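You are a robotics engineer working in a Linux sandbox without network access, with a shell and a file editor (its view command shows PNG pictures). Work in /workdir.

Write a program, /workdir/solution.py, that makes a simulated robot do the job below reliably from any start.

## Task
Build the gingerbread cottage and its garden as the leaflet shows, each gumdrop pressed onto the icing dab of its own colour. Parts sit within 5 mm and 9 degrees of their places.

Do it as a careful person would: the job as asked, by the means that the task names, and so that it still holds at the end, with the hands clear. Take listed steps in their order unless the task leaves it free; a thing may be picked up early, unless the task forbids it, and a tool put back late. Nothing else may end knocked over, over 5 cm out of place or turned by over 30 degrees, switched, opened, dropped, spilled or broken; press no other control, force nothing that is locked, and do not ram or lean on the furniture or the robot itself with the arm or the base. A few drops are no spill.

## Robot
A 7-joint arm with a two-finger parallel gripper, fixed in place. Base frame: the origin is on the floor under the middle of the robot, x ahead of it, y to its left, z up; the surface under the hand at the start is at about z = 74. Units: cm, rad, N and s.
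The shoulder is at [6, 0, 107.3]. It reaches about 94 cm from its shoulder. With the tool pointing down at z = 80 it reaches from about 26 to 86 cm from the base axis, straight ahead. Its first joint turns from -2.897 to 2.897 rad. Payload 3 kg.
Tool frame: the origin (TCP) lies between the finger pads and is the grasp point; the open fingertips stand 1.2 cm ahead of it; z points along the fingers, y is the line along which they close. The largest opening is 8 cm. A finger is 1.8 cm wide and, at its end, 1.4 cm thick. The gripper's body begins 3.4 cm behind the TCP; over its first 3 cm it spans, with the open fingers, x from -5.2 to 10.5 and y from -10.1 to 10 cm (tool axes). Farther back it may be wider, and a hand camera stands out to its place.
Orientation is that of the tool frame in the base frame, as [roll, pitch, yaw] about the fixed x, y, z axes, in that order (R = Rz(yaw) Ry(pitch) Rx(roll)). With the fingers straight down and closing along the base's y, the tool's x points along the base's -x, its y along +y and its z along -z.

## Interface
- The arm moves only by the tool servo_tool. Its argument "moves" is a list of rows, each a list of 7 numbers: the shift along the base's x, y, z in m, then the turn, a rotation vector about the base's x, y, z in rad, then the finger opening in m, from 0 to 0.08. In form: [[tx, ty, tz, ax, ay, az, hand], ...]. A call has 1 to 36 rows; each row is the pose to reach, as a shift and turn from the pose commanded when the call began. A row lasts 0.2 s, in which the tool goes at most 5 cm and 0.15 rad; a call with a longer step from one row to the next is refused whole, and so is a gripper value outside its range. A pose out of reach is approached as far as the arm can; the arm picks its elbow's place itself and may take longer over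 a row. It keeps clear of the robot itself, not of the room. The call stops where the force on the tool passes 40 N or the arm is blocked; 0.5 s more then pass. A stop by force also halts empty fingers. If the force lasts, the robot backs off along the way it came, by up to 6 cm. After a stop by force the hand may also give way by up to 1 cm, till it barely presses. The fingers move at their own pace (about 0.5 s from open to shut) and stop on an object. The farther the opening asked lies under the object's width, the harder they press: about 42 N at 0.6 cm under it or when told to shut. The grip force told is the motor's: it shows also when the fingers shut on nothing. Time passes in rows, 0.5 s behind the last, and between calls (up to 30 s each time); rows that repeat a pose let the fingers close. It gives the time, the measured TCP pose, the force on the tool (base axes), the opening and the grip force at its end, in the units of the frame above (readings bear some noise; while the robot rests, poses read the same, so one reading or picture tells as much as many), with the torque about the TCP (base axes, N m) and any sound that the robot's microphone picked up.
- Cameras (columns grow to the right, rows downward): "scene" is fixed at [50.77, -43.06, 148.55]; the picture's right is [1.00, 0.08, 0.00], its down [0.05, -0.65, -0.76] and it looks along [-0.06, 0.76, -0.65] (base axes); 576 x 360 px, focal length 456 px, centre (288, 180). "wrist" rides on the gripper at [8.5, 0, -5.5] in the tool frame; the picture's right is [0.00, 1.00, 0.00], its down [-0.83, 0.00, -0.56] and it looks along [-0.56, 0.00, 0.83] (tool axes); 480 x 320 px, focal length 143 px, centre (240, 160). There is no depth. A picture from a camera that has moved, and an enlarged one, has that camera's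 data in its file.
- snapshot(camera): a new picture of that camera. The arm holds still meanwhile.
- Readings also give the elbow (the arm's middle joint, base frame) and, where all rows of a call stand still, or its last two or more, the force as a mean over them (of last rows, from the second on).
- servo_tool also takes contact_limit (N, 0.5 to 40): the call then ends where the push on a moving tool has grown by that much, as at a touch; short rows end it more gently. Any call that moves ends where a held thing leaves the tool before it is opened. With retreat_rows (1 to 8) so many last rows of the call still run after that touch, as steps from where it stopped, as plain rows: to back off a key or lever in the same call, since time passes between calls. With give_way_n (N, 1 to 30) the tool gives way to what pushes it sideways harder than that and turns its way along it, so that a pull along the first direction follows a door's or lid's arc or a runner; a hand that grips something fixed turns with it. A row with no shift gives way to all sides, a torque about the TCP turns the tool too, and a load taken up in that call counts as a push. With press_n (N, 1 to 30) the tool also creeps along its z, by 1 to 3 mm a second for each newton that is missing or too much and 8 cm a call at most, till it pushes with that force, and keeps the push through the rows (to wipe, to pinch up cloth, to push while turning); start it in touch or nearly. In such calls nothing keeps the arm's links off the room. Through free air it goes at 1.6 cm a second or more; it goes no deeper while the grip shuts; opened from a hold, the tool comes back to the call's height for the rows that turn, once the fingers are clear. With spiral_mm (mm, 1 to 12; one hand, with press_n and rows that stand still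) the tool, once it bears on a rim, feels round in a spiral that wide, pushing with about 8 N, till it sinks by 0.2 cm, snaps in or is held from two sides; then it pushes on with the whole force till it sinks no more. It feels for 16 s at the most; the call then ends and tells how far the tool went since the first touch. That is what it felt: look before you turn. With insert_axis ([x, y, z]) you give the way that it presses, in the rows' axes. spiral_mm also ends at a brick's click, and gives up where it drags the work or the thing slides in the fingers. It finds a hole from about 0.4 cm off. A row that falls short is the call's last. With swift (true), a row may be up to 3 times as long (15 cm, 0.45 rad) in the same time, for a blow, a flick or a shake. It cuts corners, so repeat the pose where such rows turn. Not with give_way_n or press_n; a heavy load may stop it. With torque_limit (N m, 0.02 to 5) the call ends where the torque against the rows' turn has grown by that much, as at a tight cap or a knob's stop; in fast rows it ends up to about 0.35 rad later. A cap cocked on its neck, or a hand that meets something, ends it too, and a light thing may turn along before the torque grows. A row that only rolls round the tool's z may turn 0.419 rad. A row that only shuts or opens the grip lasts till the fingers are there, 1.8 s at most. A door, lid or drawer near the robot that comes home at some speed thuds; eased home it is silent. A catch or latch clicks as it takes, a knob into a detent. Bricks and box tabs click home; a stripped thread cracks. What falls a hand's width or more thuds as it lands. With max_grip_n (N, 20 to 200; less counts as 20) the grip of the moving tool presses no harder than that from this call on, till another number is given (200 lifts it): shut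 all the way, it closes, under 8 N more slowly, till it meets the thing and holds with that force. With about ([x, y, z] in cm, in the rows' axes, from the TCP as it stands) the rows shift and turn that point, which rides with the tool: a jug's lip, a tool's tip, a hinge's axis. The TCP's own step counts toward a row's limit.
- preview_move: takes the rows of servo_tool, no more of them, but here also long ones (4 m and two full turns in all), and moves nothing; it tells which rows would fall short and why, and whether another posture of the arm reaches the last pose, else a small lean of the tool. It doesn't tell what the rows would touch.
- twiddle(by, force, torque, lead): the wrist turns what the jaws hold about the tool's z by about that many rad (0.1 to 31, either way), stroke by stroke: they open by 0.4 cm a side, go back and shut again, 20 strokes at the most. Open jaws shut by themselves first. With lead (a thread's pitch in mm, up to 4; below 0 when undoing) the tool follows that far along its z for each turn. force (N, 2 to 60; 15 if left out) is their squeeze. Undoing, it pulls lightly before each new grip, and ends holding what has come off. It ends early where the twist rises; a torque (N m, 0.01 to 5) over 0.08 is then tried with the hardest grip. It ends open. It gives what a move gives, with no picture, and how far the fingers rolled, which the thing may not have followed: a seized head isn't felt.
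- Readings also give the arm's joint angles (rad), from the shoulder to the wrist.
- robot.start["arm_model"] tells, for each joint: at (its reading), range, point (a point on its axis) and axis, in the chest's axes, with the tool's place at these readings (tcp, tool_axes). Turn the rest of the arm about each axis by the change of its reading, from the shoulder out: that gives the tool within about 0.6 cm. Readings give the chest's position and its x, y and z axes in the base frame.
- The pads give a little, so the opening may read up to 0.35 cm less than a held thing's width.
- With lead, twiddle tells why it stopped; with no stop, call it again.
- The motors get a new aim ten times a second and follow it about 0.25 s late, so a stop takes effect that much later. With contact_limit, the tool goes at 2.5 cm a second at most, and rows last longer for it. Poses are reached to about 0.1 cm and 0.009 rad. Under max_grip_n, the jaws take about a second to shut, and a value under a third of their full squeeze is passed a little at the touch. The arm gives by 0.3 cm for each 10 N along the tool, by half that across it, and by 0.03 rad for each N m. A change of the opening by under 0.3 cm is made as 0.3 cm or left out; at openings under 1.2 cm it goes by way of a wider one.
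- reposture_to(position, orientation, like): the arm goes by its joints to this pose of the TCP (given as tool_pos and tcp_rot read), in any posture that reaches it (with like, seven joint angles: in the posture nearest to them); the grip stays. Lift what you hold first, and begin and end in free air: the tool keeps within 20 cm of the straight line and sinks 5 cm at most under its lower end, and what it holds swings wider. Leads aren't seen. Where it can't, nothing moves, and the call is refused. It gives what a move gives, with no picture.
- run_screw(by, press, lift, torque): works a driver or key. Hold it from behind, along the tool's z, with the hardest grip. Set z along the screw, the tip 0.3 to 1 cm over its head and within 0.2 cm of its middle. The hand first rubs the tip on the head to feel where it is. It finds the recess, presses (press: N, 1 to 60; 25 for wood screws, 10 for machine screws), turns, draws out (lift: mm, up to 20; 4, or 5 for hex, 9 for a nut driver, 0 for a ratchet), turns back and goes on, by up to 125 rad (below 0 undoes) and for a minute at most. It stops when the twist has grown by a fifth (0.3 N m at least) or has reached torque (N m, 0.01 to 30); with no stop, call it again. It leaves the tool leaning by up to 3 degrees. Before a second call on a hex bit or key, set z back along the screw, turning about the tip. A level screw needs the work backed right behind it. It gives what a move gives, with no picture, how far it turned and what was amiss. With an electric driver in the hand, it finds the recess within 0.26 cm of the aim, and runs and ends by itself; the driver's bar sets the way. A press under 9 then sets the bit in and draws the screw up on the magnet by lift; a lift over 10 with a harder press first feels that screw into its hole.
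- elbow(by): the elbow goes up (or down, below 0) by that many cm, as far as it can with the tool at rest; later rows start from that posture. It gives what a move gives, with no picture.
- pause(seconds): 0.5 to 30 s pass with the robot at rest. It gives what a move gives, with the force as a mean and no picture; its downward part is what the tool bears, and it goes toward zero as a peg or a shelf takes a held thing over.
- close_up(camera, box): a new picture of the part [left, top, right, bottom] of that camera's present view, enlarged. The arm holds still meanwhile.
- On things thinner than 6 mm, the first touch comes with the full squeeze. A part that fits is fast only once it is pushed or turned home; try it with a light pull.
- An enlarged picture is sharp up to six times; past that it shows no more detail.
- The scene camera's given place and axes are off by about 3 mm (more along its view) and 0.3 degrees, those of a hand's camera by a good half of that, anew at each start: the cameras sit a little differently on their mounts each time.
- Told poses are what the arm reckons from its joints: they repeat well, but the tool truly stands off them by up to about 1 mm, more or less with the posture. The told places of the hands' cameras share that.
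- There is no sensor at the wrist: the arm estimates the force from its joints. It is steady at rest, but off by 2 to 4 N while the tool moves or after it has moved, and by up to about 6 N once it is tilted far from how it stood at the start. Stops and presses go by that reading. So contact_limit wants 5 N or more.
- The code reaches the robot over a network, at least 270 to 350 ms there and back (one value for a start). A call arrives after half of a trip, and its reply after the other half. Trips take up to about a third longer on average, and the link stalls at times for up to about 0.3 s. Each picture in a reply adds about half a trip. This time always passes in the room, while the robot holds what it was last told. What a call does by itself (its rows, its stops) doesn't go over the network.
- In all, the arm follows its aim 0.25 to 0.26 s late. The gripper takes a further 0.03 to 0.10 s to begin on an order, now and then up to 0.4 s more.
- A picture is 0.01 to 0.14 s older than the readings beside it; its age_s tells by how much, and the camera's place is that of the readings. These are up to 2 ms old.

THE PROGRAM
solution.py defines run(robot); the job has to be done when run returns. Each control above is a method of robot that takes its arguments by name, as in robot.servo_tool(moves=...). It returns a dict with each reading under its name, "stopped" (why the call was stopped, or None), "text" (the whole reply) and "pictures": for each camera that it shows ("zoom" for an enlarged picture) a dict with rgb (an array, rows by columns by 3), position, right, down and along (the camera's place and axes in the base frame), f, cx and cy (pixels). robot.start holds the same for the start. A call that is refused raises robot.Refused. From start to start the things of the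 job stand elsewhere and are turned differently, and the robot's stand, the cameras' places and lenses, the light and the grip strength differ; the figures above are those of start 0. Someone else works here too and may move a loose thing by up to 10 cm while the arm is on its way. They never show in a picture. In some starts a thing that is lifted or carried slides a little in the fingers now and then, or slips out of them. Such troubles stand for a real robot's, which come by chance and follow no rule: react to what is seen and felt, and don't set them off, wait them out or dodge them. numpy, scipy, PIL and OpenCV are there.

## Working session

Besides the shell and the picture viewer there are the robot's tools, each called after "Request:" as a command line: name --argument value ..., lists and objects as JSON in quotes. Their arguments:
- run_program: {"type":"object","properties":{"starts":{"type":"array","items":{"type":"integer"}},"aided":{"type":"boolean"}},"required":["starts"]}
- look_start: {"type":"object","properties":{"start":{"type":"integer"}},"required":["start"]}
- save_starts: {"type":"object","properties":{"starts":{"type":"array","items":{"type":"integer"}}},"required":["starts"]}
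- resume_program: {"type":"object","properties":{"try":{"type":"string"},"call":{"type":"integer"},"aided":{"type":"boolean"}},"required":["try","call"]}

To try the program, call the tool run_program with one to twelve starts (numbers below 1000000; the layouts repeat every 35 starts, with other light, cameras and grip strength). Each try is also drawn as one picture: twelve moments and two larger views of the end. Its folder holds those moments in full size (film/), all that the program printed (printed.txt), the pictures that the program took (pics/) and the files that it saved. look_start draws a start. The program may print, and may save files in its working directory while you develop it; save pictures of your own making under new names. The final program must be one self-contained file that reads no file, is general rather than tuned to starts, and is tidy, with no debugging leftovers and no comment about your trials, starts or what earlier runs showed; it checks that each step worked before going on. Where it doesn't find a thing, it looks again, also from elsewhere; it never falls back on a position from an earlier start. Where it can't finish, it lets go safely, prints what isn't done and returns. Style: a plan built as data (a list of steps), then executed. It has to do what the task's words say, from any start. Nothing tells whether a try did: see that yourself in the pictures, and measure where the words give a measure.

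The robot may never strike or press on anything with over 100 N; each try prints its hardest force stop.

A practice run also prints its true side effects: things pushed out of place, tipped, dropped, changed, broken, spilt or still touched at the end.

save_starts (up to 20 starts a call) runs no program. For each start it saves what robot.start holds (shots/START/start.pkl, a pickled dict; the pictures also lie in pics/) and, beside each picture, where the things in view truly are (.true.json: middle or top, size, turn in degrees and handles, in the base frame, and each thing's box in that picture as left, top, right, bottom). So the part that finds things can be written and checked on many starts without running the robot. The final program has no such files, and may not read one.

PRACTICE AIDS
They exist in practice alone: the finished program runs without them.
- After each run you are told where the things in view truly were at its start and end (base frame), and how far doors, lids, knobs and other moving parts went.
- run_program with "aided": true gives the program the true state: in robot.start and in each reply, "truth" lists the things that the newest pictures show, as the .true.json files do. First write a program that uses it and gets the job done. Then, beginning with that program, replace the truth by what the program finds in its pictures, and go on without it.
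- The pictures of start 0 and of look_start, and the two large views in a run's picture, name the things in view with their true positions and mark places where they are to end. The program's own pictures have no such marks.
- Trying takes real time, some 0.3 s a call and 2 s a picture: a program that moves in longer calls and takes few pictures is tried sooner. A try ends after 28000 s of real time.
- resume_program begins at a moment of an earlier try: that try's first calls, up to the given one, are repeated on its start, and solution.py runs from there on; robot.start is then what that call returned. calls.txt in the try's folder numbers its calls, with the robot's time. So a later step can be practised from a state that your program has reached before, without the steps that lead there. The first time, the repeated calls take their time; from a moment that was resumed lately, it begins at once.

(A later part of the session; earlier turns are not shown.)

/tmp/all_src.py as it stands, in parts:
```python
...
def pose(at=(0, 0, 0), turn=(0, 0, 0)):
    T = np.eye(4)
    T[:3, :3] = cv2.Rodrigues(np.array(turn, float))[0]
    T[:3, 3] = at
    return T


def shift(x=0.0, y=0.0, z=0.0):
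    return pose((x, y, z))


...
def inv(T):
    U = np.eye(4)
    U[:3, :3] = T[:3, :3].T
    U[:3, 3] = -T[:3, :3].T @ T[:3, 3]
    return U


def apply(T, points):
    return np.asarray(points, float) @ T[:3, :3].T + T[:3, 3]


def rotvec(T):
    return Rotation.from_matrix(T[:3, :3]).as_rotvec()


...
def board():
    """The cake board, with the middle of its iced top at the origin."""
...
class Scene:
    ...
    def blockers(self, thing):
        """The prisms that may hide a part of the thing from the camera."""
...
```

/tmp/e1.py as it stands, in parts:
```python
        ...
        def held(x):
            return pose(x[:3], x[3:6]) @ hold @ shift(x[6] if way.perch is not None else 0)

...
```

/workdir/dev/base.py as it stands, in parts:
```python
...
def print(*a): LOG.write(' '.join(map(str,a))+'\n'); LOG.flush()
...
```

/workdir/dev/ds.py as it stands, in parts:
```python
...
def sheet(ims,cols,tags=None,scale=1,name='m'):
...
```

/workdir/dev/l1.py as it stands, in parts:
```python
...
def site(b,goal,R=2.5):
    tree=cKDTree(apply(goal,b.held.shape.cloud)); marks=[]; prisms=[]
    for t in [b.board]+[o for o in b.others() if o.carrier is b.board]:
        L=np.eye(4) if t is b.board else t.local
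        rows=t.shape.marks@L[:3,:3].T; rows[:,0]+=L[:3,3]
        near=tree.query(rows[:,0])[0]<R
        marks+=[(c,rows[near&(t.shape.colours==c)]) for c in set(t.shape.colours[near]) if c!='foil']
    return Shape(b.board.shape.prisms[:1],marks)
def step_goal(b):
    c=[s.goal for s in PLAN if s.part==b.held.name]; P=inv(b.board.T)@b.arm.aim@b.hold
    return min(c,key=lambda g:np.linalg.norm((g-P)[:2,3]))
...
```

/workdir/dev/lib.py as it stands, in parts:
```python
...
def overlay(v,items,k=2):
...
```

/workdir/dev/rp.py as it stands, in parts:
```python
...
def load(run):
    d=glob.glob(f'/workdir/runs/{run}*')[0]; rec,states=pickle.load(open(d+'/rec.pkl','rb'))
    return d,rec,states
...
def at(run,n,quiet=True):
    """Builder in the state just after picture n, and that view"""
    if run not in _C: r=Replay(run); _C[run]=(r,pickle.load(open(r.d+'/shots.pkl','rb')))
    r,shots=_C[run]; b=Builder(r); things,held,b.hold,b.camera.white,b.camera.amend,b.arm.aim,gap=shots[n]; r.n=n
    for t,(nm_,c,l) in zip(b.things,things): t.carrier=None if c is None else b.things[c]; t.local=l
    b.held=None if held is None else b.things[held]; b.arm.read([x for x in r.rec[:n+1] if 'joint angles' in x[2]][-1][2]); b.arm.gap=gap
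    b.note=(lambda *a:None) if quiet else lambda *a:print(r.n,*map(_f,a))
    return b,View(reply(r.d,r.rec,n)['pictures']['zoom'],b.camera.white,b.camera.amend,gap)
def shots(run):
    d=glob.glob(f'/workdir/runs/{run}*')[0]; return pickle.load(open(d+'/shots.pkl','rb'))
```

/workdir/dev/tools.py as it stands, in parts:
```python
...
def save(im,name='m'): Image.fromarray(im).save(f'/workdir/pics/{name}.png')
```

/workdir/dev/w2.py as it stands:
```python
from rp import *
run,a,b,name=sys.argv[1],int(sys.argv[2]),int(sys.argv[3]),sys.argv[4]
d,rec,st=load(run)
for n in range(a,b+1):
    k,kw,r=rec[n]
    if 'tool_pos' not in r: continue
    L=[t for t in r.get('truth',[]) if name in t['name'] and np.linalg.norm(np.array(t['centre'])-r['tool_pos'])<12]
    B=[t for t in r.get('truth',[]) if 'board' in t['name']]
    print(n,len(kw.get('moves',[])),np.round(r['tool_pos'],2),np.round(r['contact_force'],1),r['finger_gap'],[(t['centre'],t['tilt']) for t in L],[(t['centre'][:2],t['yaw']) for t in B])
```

```bash
cd /workdir; L(){ awk -v a=$2 -v b=$3 '$1>=a && $1<=b' runs/045_start$1/log.txt | grep -v "spot\|refit small" | sed 's/0\.\([0-9]\)/.\1/g' | cut -c1-130; echo; }; L 127 112 200; L 127 261 292
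```

```text
112 refit board .955 [-.045 -.11 .03] [-.0 .0 .002]
112 examine .938 [-.02 -.081 .009] [-.002 .001 -.004]
112 inspect .073 .005
112 === STEP door clock 226.9
114 choose door 1.914 [.689 .0 5.537] .296 -.955
118 refit door 1.0 [.037 -.039 -.001] [.0 -.0 -.001]
121 gripped .55 7.0
124 refit board .988 [-.014 .055 -.003] [.0 -.0 .002]
124 site .827 [-.16 -.011 .0 -.001]
124 sight True .0 1.0 [.0 .008 .002] [-.003 -.003 -.0 -.085]
127 gauge None .034 [-1.4 1.4 4.5]
130 site .25 [.159 -.028 .0 -.0]
130 sight True .0 .0 [.0 .0 .0] [.0 .0 .0 .0]
134 site .862 [.081 .102 -.0 .0]
134 sight True .0 .979 [.001 -.006 .003] [-.0 -.0 -.001 -.142]
134 entry [-.025 -.047 -.005] .078
135 STOP stopped in row 3: the force on the tool changed by as much as was asked; the commanded pose now lies [-.3, .4, 3.6]
135 stage STOP .409 1.6 [-.709 -.076 -.598]
136 trouble the door doesn't go into its place
139 STOP stopped in row 5: the force on the tool changed by as much as was asked; the commanded pose now lies [-1.9, 1.2, 3.8]
145 examine 1.0 [-.024 -.004 .004] [.01 .008 .005]
145 choose door 2.92 [.689 .0 5.537] .296 -.955
149 refit door 1.0 [.036 .061 -.001] [.0 -.0 -.004]
152 gripped .57 7.9
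155 refit board .833 [.089 -.121 .005] [-.0 .0 .0]
155 site .863 [-.154 -.018 .0 -.0]
155 sight True .0 1.0 [-.001 -.0 .002] [.002 -.004 .001 .021]
158 gauge None -.032 [-.7 .0 1.5]
161 site .48 [.103 -.186 .002 -.0]
161 sight True .0 .0 [.0 .0 .0] [.0 .0 .0 .0]
165 site .817 [-.128 -.068 .0 -.0]
165 sight True .0 .975 [-.0 -.007 -.0] [.002 -.0 -.001 .019]
165 entry [-.046 .116 -.01] .145
166 STOP stopped in row 4: the force on the tool changed by as much as was asked; the commanded pose now lies [-.6, .2, 2.3]
166 stage STOP .634 1.2 [-.753 .014 -.859]
167 trouble the door doesn't go into its place
176 examine 1.0 [-.117 -.006 -.034] [-.006 -.005 .007]
176 choose door 3.922 [.689 .0 5.537] .296 -.955
180 refit door 1.0 [.036 -.015 -.001] [-.016 -.0 .002]
183 gripped .57 7.5
186 refit board .854 [.268 .124 -.003] [.0 .0 .0]
186 site .964 [-.056 -.004 .001 -.0]
186 sight True .0 1.0 [-.0 .017 .001] [-.006 -.002 -.001 -.015]
189 gauge None .0 [-1.6 .3 .3]
192 site .388 [.091 .161 -.002 -.0]
192 sight True .0 .0 [.0 .0 .0] [.0 .0 .0 .0]
196 site .538 [-.027 .062 -.0 .0]
196 sight True .0 .98 [-.0 -.001 .001] [-.006 -.001 -.001 -.002]
196 entry [.023 .074 .008] .08
197 stage None -.03 -1.7 [-.129 -.021 -.008]

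261 refit board .988 [-.008 .021 .011] [-.0 -.0 -.0]
261 examine .979 [-.067 -.036 .095] [.0 -.005 -.001]
261 inspect .123 .005
261 === STEP forked tree clock 551.7
263 choose forked tree .526 [-.0 .0 7.9] -.0 -1.0
267 refit forked tree .929 [.061 .023 -.009] [.006 -.001 .007]
270 gripped .59 8.5
274 refit board .995 [.001 -.019 .006] [-.0 .0 -.0]
274 site 1.0 [.007 .012 -.0 -.0]
274 sight True .0 .904 [-.001 -.0 -.003] [-.001 .002 -.002 .017]
277 gauge None .011 [.2 -.5 2.3]
280 site .688 [-.022 .02 .007 .0]
280 sight True .0 .911 [-.001 .004 -.004] [-.005 .001 -.008 .009]
284 site .0 [.0 .0 .0 .0]
284 sight True .0 .983 [-.0 .005 -.003] [-.005 .002 -.009 .017]
284 entry [.029 .028 -.008] .043
285 STOP stopped in row 13: the force on the tool changed by as much as was asked; the commanded pose now lie [-2.6, -.1, 1.7]
285 stage STOP .527 -.6 [-.519 .147 -.527]
286 trouble the forked tree doesn't go into its place
290 STOP stopped in row 5: the force on the tool changed by as much as was asked; the commanded pose now lies [.0, .4, 2.7]
```

```bash
cd /workdir/dev; python3 - <<'E'
from l1 import *
import v1
ims=[];tags=[]
for run,ns in (('045_start127',(124,129,130,133,134,161,165,279,280,284)),('045_start156',(86,89))):
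    S=sorted(shots(run))
    for n in ns:
        b,v=at(run,n); b2,_=at(run,min(m for m in S if m>n+(n+1 in S))); goal=step_goal(b)
        ims.append(overlay(v,[(b.site(goal),b2.board.T,b.blockers(b.board))],1)); tags.append(n)
sheet(ims,4,tags,.8)
E
python3 w2.py 045_start127 281 292 forked; python3 w2.py 045_start127 131 140 door;  python3 w2.py 045_start156 87 92 window
```

```text
281 2 [48.15 45.67 84.92] [-3.6  1.5  1.2] 0.59 [([48.7, 46.4, 81.2], 12)] [([48.2, 36.4], 54.0)]
282 2 [48.11 45.69 84.36] [-0.5  1.8  2.3] 0.59 [([48.7, 46.4, 80.6], 12)] [([48.2, 36.4], 54.0)]
285 14 [48.65 46.35 83.73] [-2.6 -0.1  1.7] 0.59 [([48.9, 46.7, 79.9], 5)] [([48.2, 36.4], 54.0)]
286 2 [48.6  46.37 84.33] [-0.7  2.5  0.1] 0.59 [([48.8, 46.7, 80.5], 5)] [([48.2, 36.4], 54.0)]
287 2 [48.68 46.34 86.32] [-2.   1.8  1.6] 0.59 [([48.9, 46.6, 82.5], 5)] [([48.2, 36.4], 54.0)]
288 31 [73.97 22.99 95.48] [-0.6  1.4  2.8] 0.59 [([73.9, 22.8, 91.7], 1)] [([48.2, 36.4], 54.0)]
289 9 [77.24 17.25 85.49] [1.4 0.7 2.4] 0.59 [([77.1, 17.1, 81.7], 1)] [([48.2, 36.4], 54.0)]
290 6 [77.24 17.26 83.83] [0.  0.4 2.7] 0.59 [([77.1, 17.1, 80.0], 2)] [([48.2, 36.4], 54.0)]
291 1 [77.23 17.27 83.83] [-1.1  0.9  1.9] 1.48 [([77.1, 16.9, 80.0], 3)] [([48.2, 36.4], 54.0)]
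292 4 [77.25 17.28 87.8 ] [-2.   3.2  1.1] 1.48 [] [([48.2, 36.4], 54.0)]
131 2 [48.65 28.34 82.45] [-1.3  1.3  3.8] 0.55 [([46.6, 32.0, 80.9], 0), ([47.5, 29.1, 79.5], 9)] [([48.2, 36.4], 54.0)]
132 2 [48.68 28.37 81.84] [-0.8  0.3  2. ] 0.55 [([46.6, 32.0, 80.9], 0), ([47.6, 29.1, 78.9], 9)] [([48.2, 36.4], 54.0)]
135 12 [48.65 28.39 81.2 ] [-0.3  0.4  3.6] 0.55 [([46.6, 32.0, 80.9], 0), ([47.5, 29.2, 78.3], 11)] [([48.2, 36.4], 54.0)]
136 2 [48.63 28.36 81.83] [-0.8  1.7  2.2] 0.55 [([46.6, 32.0, 80.9], 0), ([47.5, 29.2, 78.9], 11)] [([48.2, 36.4], 54.0)]
137 2 [48.66 28.35 83.88] [-1.5  0.3  2.3] 0.55 [([46.6, 32.0, 80.9], 0), ([47.5, 29.2, 81.0], 11)] [([48.2, 36.4], 54.0)]
138 32 [73.38 23.25 83.07] [-1.7  1.4  2.3] 0.55 [([72.8, 22.8, 79.9], 2)] [([48.2, 36.4], 54.0)]
139 6 [73.52 23.28 81.62] [-1.9  1.2  3.8] 0.56 [([72.8, 22.8, 78.6], 2)] [([48.2, 36.4], 54.0)]
140 1 [73.37 23.23 81.65] [-1.6  1.6  2.5] 1.25 [([72.9, 22.7, 78.5], 4)] [([48.2, 36.4], 54.0)]
87 2 [43.76 37.14 92.23] [-0.1  0.8 -0.1] 0.61 [([43.8, 37.2, 88.1], 0)] [([34.5, 39.3], -131.0)]
88 2 [43.76 37.13 91.61] [ 1.1  1.1 -0.5] 0.61 [([43.8, 37.2, 87.5], 0)] [([34.5, 39.3], -131.0)]
90 19 [43.83 37.1  86.36] [ 0.4  0.6 -0.8] 0.61 [([44.1, 37.4, 83.6], 4)] [([34.5, 39.3], -131.0)]
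91 9 [43.77 37.08 91.64] [ 2.  -0.2 -1.2] 0.61 [([44.1, 37.5, 88.9], 4)] [([34.5, 39.3], -131.0)]
92 2 [43.74 37.05 93.62] [ 0.2  1.5 -1.2] 0.61 [([44.0, 37.4, 90.8], 4)] [([34.5, 39.3], -131.0)]
```

View /workdir/pics/m.png

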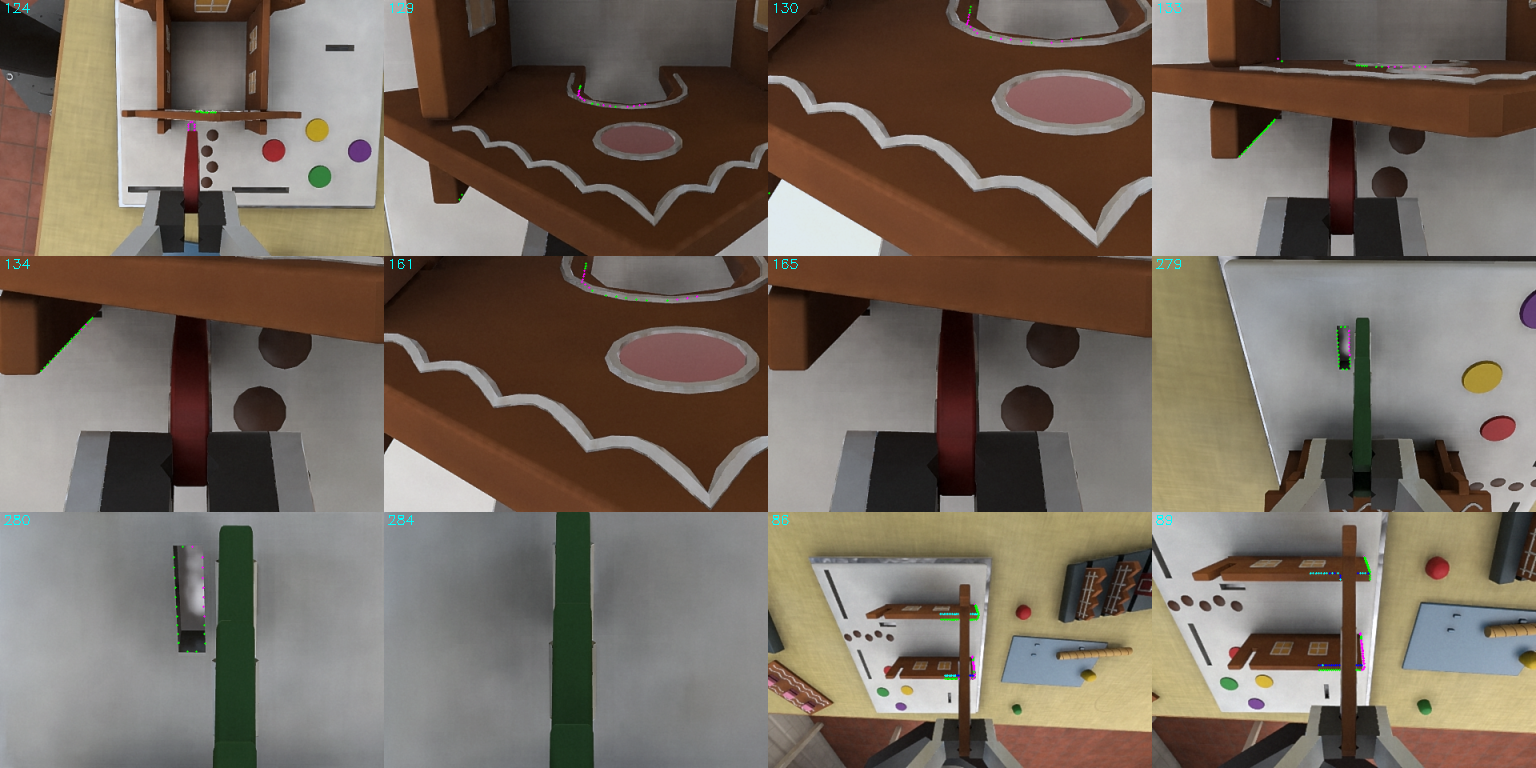

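```bash
cd /workdir/dev; python3 - <<'E'
from l1 import *
run='045_start156'; S=sorted(shots(run)); ims=[]
for n in (89,):
    b,v=at(run,n); b2,_=at(run,min(m for m in S if m>n)); goal=step_goal(b)
    # hold after the fit
    hold=pose([.05,-.001,-.064],[.005,.002,.004])@at(run,86)[0].hold
    ims.append(overlay(v,[(b.site(goal),b2.board.T,b.blockers(b.board)),(b.held.shape,v.tool@hold,b.blockers(b.held))],4)[:1000,400:1500])
Image.fromarray(ims[0]).save('/workdir/pics/m.png')
E
cat > k1.py <<'E'
from rp import *
def tool(r):
    T=shift(*r['tool_pos']); T[:3,:3]=Rotation.from_euler('xyz',r['tcp_rot']).as_matrix(); return T
E_=[]
for run in sorted(os.path.basename(r) for k in sys.argv[1:] for r in glob.glob(f'/workdir/runs/{k}*')):
    d,rec,_=load(run); C=None; prev=None
    for k,kw,r in rec[1:]:
        if k!='servo_tool':
            if k!='close_up': C=None
            continue
        T=tool(r)
        if C is None or r['stopped']: C=T.copy(); prev=None; continue
        m=np.array(kw['moves'][-1]); N=pose(turn=m[3:6])@C; N[:3,3]=C[:3,3]+100*m[:3]; C=N
        e=inv(C)@T
        if np.linalg.norm(e[:3,3])>.6: C=None; continue
        f=np.r_[apply(e,[0,0,7])-[0,0,7],rotvec(e)]
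        if prev is not None and 'contact_limit' not in kw: E_.append((np.linalg.norm(m[:3])*100,np.linalg.norm(m[3:6]),*f,*(f-prev)))
        prev=f
E_=np.array(E_)
for lo,hi,rl,rh in((0,.01,0,.01),(.3,.7,0,.02),(.7,3,0,.02),(.7,3,.05,.3),(3,100,0,4)):
    s=E_[(E_[:,0]>=lo)&(E_[:,0]<hi)&(E_[:,1]>=rl)&(E_[:,1]<rh)]
    print(lo,hi,rl,len(s),'delta sd',s[:,8:].std(0),'p95',np.percentile(np.abs(s[:,8:11]),95,axis=0))
E
python3 k1.py 045
```

```text
0 0.01 0 301 delta sd [0.017 0.02  0.019 0.002 0.001 0.002] p95 [0.034 0.044 0.03 ]
0.3 0.7 0 131 delta sd [0.049 0.041 0.141 0.002 0.001 0.001] p95 [0.096 0.087 0.4  ]
0.7 3 0 152 delta sd [0.04  0.043 0.049 0.002 0.002 0.002] p95 [0.079 0.084 0.1  ]
0.7 3 0.05 43 delta sd [0.048 0.042 0.056 0.003 0.003 0.003] p95 [0.083 0.081 0.085]
3 100 0 659 delta sd [0.051 0.053 0.066 0.003 0.003 0.003] p95 [0.1   0.098 0.087]
```

View /workdir/pics/m.png

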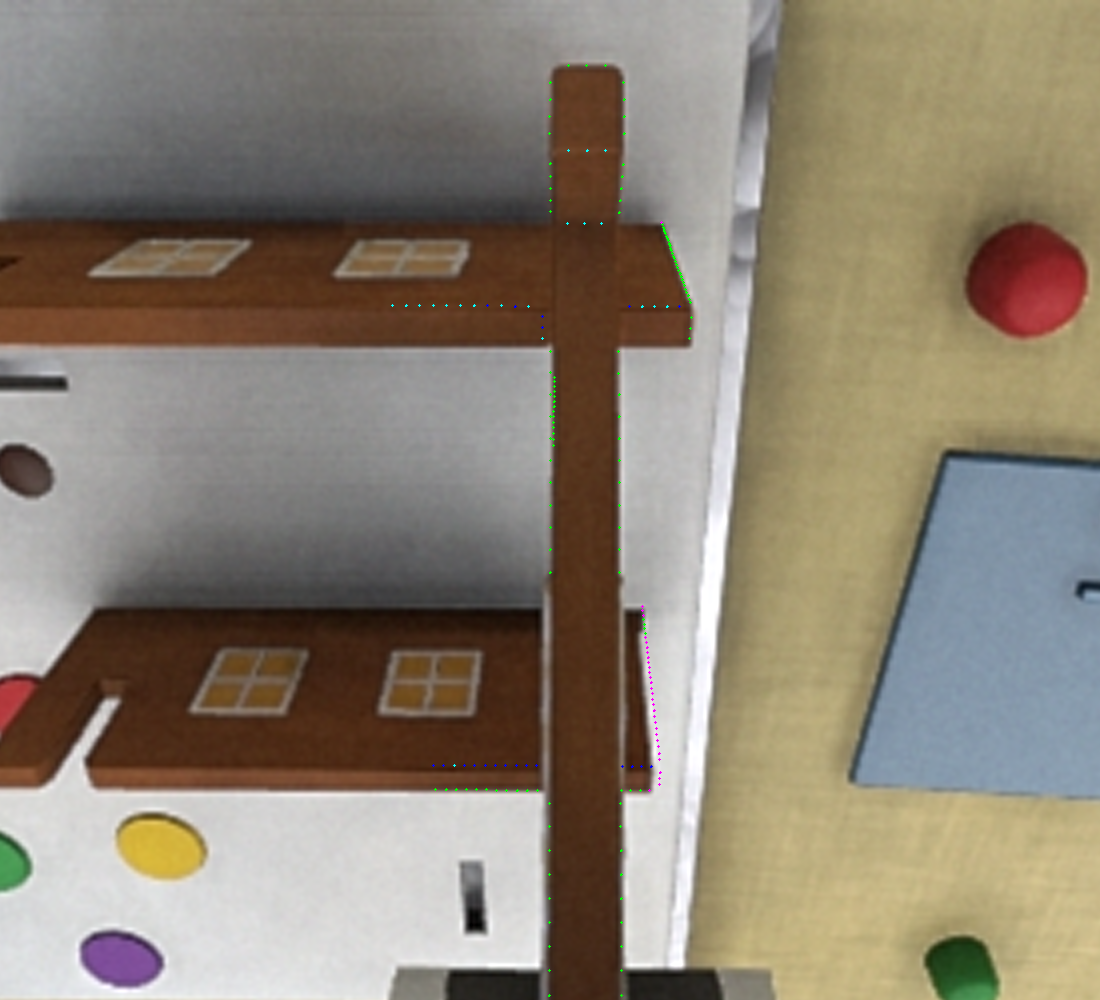

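```bash
cd /workdir; for d in runs/042* runs/045*; do echo -n "${d#runs/}: "; grep gripped $d/log.txt | awk '{printf "%s/%s ",$3,$4}' | sed 's/0\.\([0-9]\)/.\1/g' | cut -c1-150; echo; done | grep -v '^$'; cd dev; python3 - <<'E'
from rp import *
for run,ns in (('045_start123',range(101,109)),('042_start119',range(129,137))):
    d,rec,_=load(run)
    for n in ns:
        k,kw,r=rec[n]
        if k=='servo_tool': print(n,len(kw['moves']),kw['moves'][-1][6],r['clock'],r['finger_gap'],r['finger_force'])
    print(rec[107 if '123' in run else 135][2]['text'][:900])
E
```

```text
042_start115: .57/7.2 .57/7.8 .6/8.7 .6/8.3 .57/7.1 1.66/8.6 1.66/8.8 1.31/6.5 .6/8.4 .6/8.1 .6/8.5 .6/7.8 1.96/6.7 1.96/12.3 1.96/12.3 1.96/12.0 
042_start116: .58/6.2 .58/5.4 .59/6.0 .59/6.2 .58/5.0 1.66/9.4 1.66/12.5 1.33/5.7 .59/5.5 .59/6.1 .59/6.0 .59/5.9 1.93/8.5 1.93/8.3 1.94/11.1 1.96/8.6 
042_start117: .59/5.7 .59/6.0 .6/6.8 .6/6.8 .56/5.4 1.65/13.9 1.66/13.5 
042_start118: .57/5.0 .57/5.0 .6/5.3 .6/5.4 .57/4.8 1.67/11.4 1.67/11.0 1.34/4.7 .59/4.8 .59/5.8 .59/5.7 .59/5.2 .59/5.4 1.95/1.0 1.96/1.0 1.96/12.6 1.95/1.5 
042_start119: .57/7.1 .57/6.8 .6/7.8 .6/8.0 .4/.0 
042_start120: .58/4.2 .58/3.8 .61/4.8 .61/4.7 .58/4.1 1.66/8.8 1.66/7.1 1.37/4.2 .58/4.4 .58/4.0 .58/4.7 .61/4.6 1.94/6.5 2.05/12.1 1.98/8.7 1.98/6.6 
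042_start121: .6/4.9 .57/4.9 .6/5.3 .6/5.3 .57/5.2 1.66/11.5 1.66/1.5 1.38/7.8 .6/5.2 .6/5.1 .6/5.2 .6/5.1 .6/5.7 
042_start122: .58/4.6 .58/5.0 .61/5.0 .61/5.2 .58/4.0 1.68/5.3 1.68/5.6 1.33/4.3 1.33/5.4 .58/5.4 .58/4.8 .58/4.8 .58/4.9 .58/5.1 .58/4.6 .58/4.3 .58/5.2 .58/5.0 .5
045_start123: .58/5.2 .58/4.5 .6/4.9 .65/24.0 
045_start124: 
045_start125: .61/3.8 .61/3.7 .61/4.4 .61/4.5 .57/3.9 1.67/8.3 1.67/7.0 1.37/3.5 .61/4.2 .61/3.7 .61/4.0 .61/3.8 1.94/7.3 1.98/7.7 1.94/7.8 1.98/7.4 
045_start126: .57/6.1 .57/5.9 .59/7.1 .59/6.7 .57/5.8 1.65/11.0 1.65/1.1 1.32/5.7 .59/6.6 .59/6.4 .59/5.8 .59/6.5 1.97/12.1 1.97/9.6 1.97/9.1 1.97/1.3 
045_start127: .57/7.5 .57/7.1 .6/8.5 .6/8.7 .55/7.0 .57/7.9 .57/7.5 1.65/17.8 1.65/18.1 1.3/9.9 .59/8.5 
045_start132: .58/4.5 
045_start154: .57/6.2 .57/6.4 .6/7.0 .6/6.9 .57/5.9 1.66/11.1 1.66/1.0 1.33/5.5 .6/6.0 .6/6.9 .6/6.6 .6/6.3 1.93/1.2 1.96/1.6 1.93/9.5 1.96/9.5 
045_start156: .59/4.8 .59/5.2 .61/5.2 .61/5.4 .61/5.5 .59/4.7 1.66/8.1 1.66/8.4 1.36/5.1 .59/4.8 .61/5.1 .59/4.9 .59/5.1 1.95/6.7 1.95/8.2 1.97/7.5 1.95/6.9 
101 1 0.0 196.7 0.0 20.1
102 1 0.015 198.0 1.5 0.0
103 29 0.015 204.7 1.5 0.0
105 2 0.015 206.5 1.5 0.1
106 5 0.015 208.3 1.5 0.1
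107 1 0.0046 209.8 0.65 24.0
108 4 0.0046 211.4 0.65 24.1
clock: 209.8
tool_pos: [28.6, 77.55, 83.75]
tcp_rot: [-3.141, -0.148, 0.587]
contact_force: [0.2, 0.7, -1.6]
mean force: [0.27, 0.43, -1.48]
ft_torque: [-0.13, -0.06, 0.18]
finger_gap: 0.65
finger_force: 24.0
joint angles: [1.161, 1.127, 0.269, 0.941, -0.4, 1.005, -2.26]
elbow: [16.7, 30.2, 113.71]
joints allow a turn about the tool's z of: [4.712, -1.396]
chest position: [0.0, -0.0, 107.3]
chest axes: [[1.0, 0.0, 0.0], [0.0, 1.0, 0.0], [0.0, 0.0, 1.0]]
heard: crash
129 1 0.0 275.2 0.0 30.6
130 1 0.015 276.2 1.5 0.0
131 21 0.015 281.3 1.5 0.1
133 2 0.015 283.0 1.5 0.0
134 5 0.015 284.8 1.5 0.0
135 1 0.0046 286.0 0.4 0.0
136 1 0.015 287.0 1.5 0.0
clock: 286.0
tool_pos: [24.62, 76.71, 83.95]
tcp_rot: [3.14, -0.131, 0.75]
contact_force: [-1.2, 0.4, -0.4]
mean force: [-1.22, 0.43, -0.31]
ft_torque: [-0.14, -0.19, 0.13]
finger_gap: 0.4
finger_force: 0.0
joint angles: [1.196, 1.026, 0.237, 1.119, -0.344, 0.925, -2.386]
elbow: [15.62, 29.71, 116.8]
joints allow a turn about the tool's z of: [4.887, -1.396]
chest position: [0.01, -0.0, 107.3]
chest axes: [[1.0, 0.0, 0.0], [0.0, 1.0, 0.0], [0.0, 0.0, 1.0]]
heard: crash
```

```bash
cd /workdir; grep -l max_grip_n dev/*.py runs/*/calls.txt 2>/dev/null; for d in runs/00[1-9]* runs/01*; do if grep -qi "grip\|gap\|crash" $d/printed.txt 2>/dev/null; then echo "== $d $(wc -c < $d/printed.txt)"; fi; done; ls runs/005* | head -20
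```

```text
dev/r1.py
== runs/004_start3 3173
calls.txt
film
film.png
log.pkl
pics
printed.txt
solution.py
```

```bash
cd /workdir; cat dev/r1.py | head -40; cut -c1-220 runs/004_start3/printed.txt | head -40; for d in runs/00[5-9]* runs/01[0-9]*; do echo "$d: $(ls $d | tr '\n' ' ' | sed 's/calls.txt film film.png//; s/pics printed.txt//') $(grep -c max_grip $d/solution.py) $(grep -c crash $d/log.txt 2>/dev/null)"; done | head -40
```

```text
def run(robot):
    a=A(robot)
    S=robot.start['pictures']['scene']
    T=robot.start['truth']
    def sz(P,rad):
        q=np.array([S['right'],S['down'],S['along']])@(np.array(P)-S['position']); u=S['cx']+S['f']*q[0]/q[2]; v=S['cy']+S['f']*q[1]/q[2]; h=S['f']*rad/q[2]
        return robot.close_up(camera='scene',box=[max(0,u-1.6*h),max(0,v-h),min(576,u+1.6*h),min(360,v+h)])
    log=[]
    for name,dz in (('doorway',.6),('side wall',.2),('forked',.4),('pointed',1.0),('door',.3),('fence',.2)):
        t=[t for t in T if name in t['name'] and (name!='door' or 'red' in t['name'])]
        t=min(t,key=lambda t:abs(t['centre'][1]))
        R=orient(np.radians(t['yaw'])); g=np.array(t['centre']); g[2]=t['foot_top_z'][1]-dz
        a.move([g[0],g[1],98],R,gap=2.2)
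        a.zoom(t['centre'],7)
        a.move(g+[0,0,3],R); a.move(g+[0,0,3],R)
        a.move(g,R,contact_limit=8)
        a.move(g,R,gap=0,max_grip_n=20); a.move(g,R)
        pg=a.pose()
        a.move(g+[0,0,4],R,v=1)
        robot.snapshot(camera='wrist')
        a.move([g[0],g[1],100],R)
        P=np.array([58,-5,108.]); y=np.array(S['position'])-P; y/=np.linalg.norm(y)
        z=np.array([.3,-1,0.]); z-=y*(z@y); z/=np.linalg.norm(z)
        if g[1]>0: a.move([55,15,108],orient(0))
        else: a.move([55,-5,108],orient(0))
        Rs=np.stack([np.cross(y,z),y,z],1)
        a.move(P,Rs)
        sz(P+z*t['size'][2]/2.4,max(4.5,t["size"][2]*.6,t["size"][0]*.62))
        log.append((name,t,pg,a.pose()))
        if name=="door": sz(P-z*3,12); a.move(P,Rs@Rz(1.57),gap=0); sz(P-z*3,14); a.move(P,Rs)
        a.move([55,0,108],orient(0))
        a.move([g[0],g[1],98],R)
        a.move(pg[0]+[0,0,3],R); a.move(pg[0]+[0,0,3],R)
        a.move(pg[0],R,contact_limit=8)
        a.move(a.pose()[0],R,gap=2.2)
        a.move([g[0],g[1],98],R)
    pickle.dump(log,open('log.pkl','wb'))
[{'name': 'iced cake board', 'centre': [48.3, 31.2, 75.1], 'size': [29.0, 24.0, 2.2], 'yaw': 54.0, 'tilt': 0, 'foot_top_z': [74.0, 76.2]}, {'name': 'gingerbread side wall', 'centre': [31.5, 45.2, 78.2], 'size': [12.8, 0.
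move 7 err [-0.01  0.01 -0.02] [-0.0052  0.0013  0.0006] None [-0.5, 0.0, -2.5] 8.02 0.0 t 2.2 1.39
clock: 2.2
tool_pos: [44.99, 20.01, 103.98]
tcp_rot: [-3.138, -0.004, -2.541]
contact_force: [-0.5, 0.0, -2.5]
ft_torque: [-0.01, -0.07, -0.06]
finger_gap: 8.02
finger_force: 0.0
joint angles: [0.365, -0.291, 0.108, 2.471, 0.033, 0.963, -0.152]
elbow: [4.6, 0.39, 139.9]
joints allow a turn about the tool's z of: [2.269, -3.665]
chest position: [0.01, -0.01, 107.29]
chest axes: [[1.0, 0.0001, 0.0], [-0.0001, 1.0, 0.0001], [0.0, -0.0001, 1.0]] dict_keys(['stopped', 'text', 'clock', 'tool_pos', 'tcp_rot', 'contact_force', 'ft_torque', 'finger_gap', 'finger_force', 'joint angles', 'elb
move 5 err [ 0.01 -0.08  0.08] [ 0.006  -0.0002 -0.0026] None [-1.3, -1.3, -3.4] 8.02 0.1 t 4.8 1.51
1.90 times; it has an f, cx and cy of its own 0.48
3.54 times; it has an f, cx and cy of its own 0.57
3.54 times; it has an f, cx and cy of its own 0.48
4.05 times; it has an f, cx and cy of its own 0.53
4.04 times; it has an f, cx and cy of its own 0.49
move 13 err [-0.05  0.07 -0.08] [-0.0006  0.0017  0.0019] None [1.2, -0.9, -3.9] 8.02 0.1 t 11.3 2.5
1.89 times; it has an f, cx and cy of its own 0.6
3.99 times; it has an f, cx and cy of its own 0.54
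3.57 times; it has an f, cx and cy of its own 0.51
3.57 times; it has an f, cx and cy of its own 0.47
3.99 times; it has an f, cx and cy of its own 0.44
move 17 err [0.02 0.03 0.  ] [-0.0029  0.0018 -0.0014] None [1.0, -1.2, -1.8] 8.02 0.0 t 17.9 2.55
move 7 err [ 0.05 -0.01  0.05] [-0.0018  0.0004  0.0017] None [-0.1, -2.5, -2.5] 8.02 0.0 t 20.1 1.5
3.53 times; it has an f, cx and cy of its own 0.5
5.09 times; it has an f, cx and cy of its own 0.62
move 13 err [ 0.01 -0.04  0.  ] [ 0.001  -0.0032 -0.0054] None [-0.4, -1.2, -2.4] 8.02 0.0 t 25.1 2.45
move 13 err [ 0.02  0.05 -0.02] [-0.0004  0.0046  0.0041] None [0.2, -2.6, -2.8] 8.02 0.1 t 29.2 2.61
4.02 times; it has an f, cx and cy of its own 0.5
move 13 err [-0.03 -0.03 -0.01] [0.0018 0.0004 0.0026] None [0.7, -2.5, -0.4] 8.02 0.0 t 33.5 2.19
move 6 err [ 0.01 -0.   -0.07] [-0.0019  0.0007 -0.0057] None [0.4, 0.0, -3.7] 8.02 0.1 t 35.5 1.39
2.70 times; it has an f, cx and cy of its own 0.54
move 6 err [0.05 0.01 0.13] [ 0.0045 -0.004  -0.001 ] None [0.9, -1.0, -1.1] 8.02 0.1 t 38.1 1.41
5.95 times; it has an f, cx and cy of its own 0.51
clock: 38.1
tool_pos: [13.45, 50.1, 89.44]
runs/005_start20:  log.pkl  solution.py  0 
runs/006_start20:  log.pkl log.txt  solution.py  1 0
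runs/007_start20:  log.txt  solution.py  0 0
runs/008_start20:  log.txt  solution.py  1 4
runs/009_start20:  log.txt  solution.py  0 0
runs/010_start20:  log.txt  solution.py  0 0
runs/011_start20:  log.pkl log.txt  solution.py  0 7
runs/011_start26:  log.pkl log.txt  solution.py  0 4
runs/011_start27:  log.pkl log.txt  solution.py  0 4
runs/012_start20:  log.txt  solution.py  1 0
runs/013_start1:  log.txt  solution.py  0 0
runs/013_start20:  log.txt  solution.py  0 0
runs/013_start55:  log.txt  solution.py  0 0
runs/014_start20:  log.txt  solution.py  0 0
runs/014_start55:  log.txt  solution.py  0 0
runs/015_start20: D.pkl  log.txt  solution.py  0 0
runs/016_start20: D.pkl  log.txt  solution.py  0 0
runs/016_start55:  log.txt  solution.py  0 0
runs/016_start90: D.pkl  log.txt  solution.py  0 0
runs/017_start1: D.pkl  log.txt  solution.py  0 0
runs/017_start16: D.pkl  log.txt  solution.py  0 0
runs/017_start19: D.pkl  log.txt  solution.py  0 0
runs/017_start26: D.pkl  log.txt  solution.py  0 0
runs/017_start27: D.pkl  log.txt  solution.py  0 0
runs/017_start7: D.pkl  log.txt  solution.py  0 0
runs/018_start20: D.pkl F.pkl  log.txt  solution.py  0 0
runs/019_start1: D.pkl  log.txt  solution.py  0 0
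runs/019_start19: D.pkl  log.txt  solution.py  0 0
runs/019_start26: D.pkl  log.txt  solution.py  0 1
runs/019_start27: D.pkl  log.txt  solution.py  0 0
runs/019_start45: D.pkl  log.txt  solution.py  0 0
runs/019_start57: D.pkl  log.txt  solution.py  0 0
runs/019_start64: D.pkl  log.txt  solution.py  0 0
runs/019_start7: D.pkl  log.txt  solution.py  0 0
```

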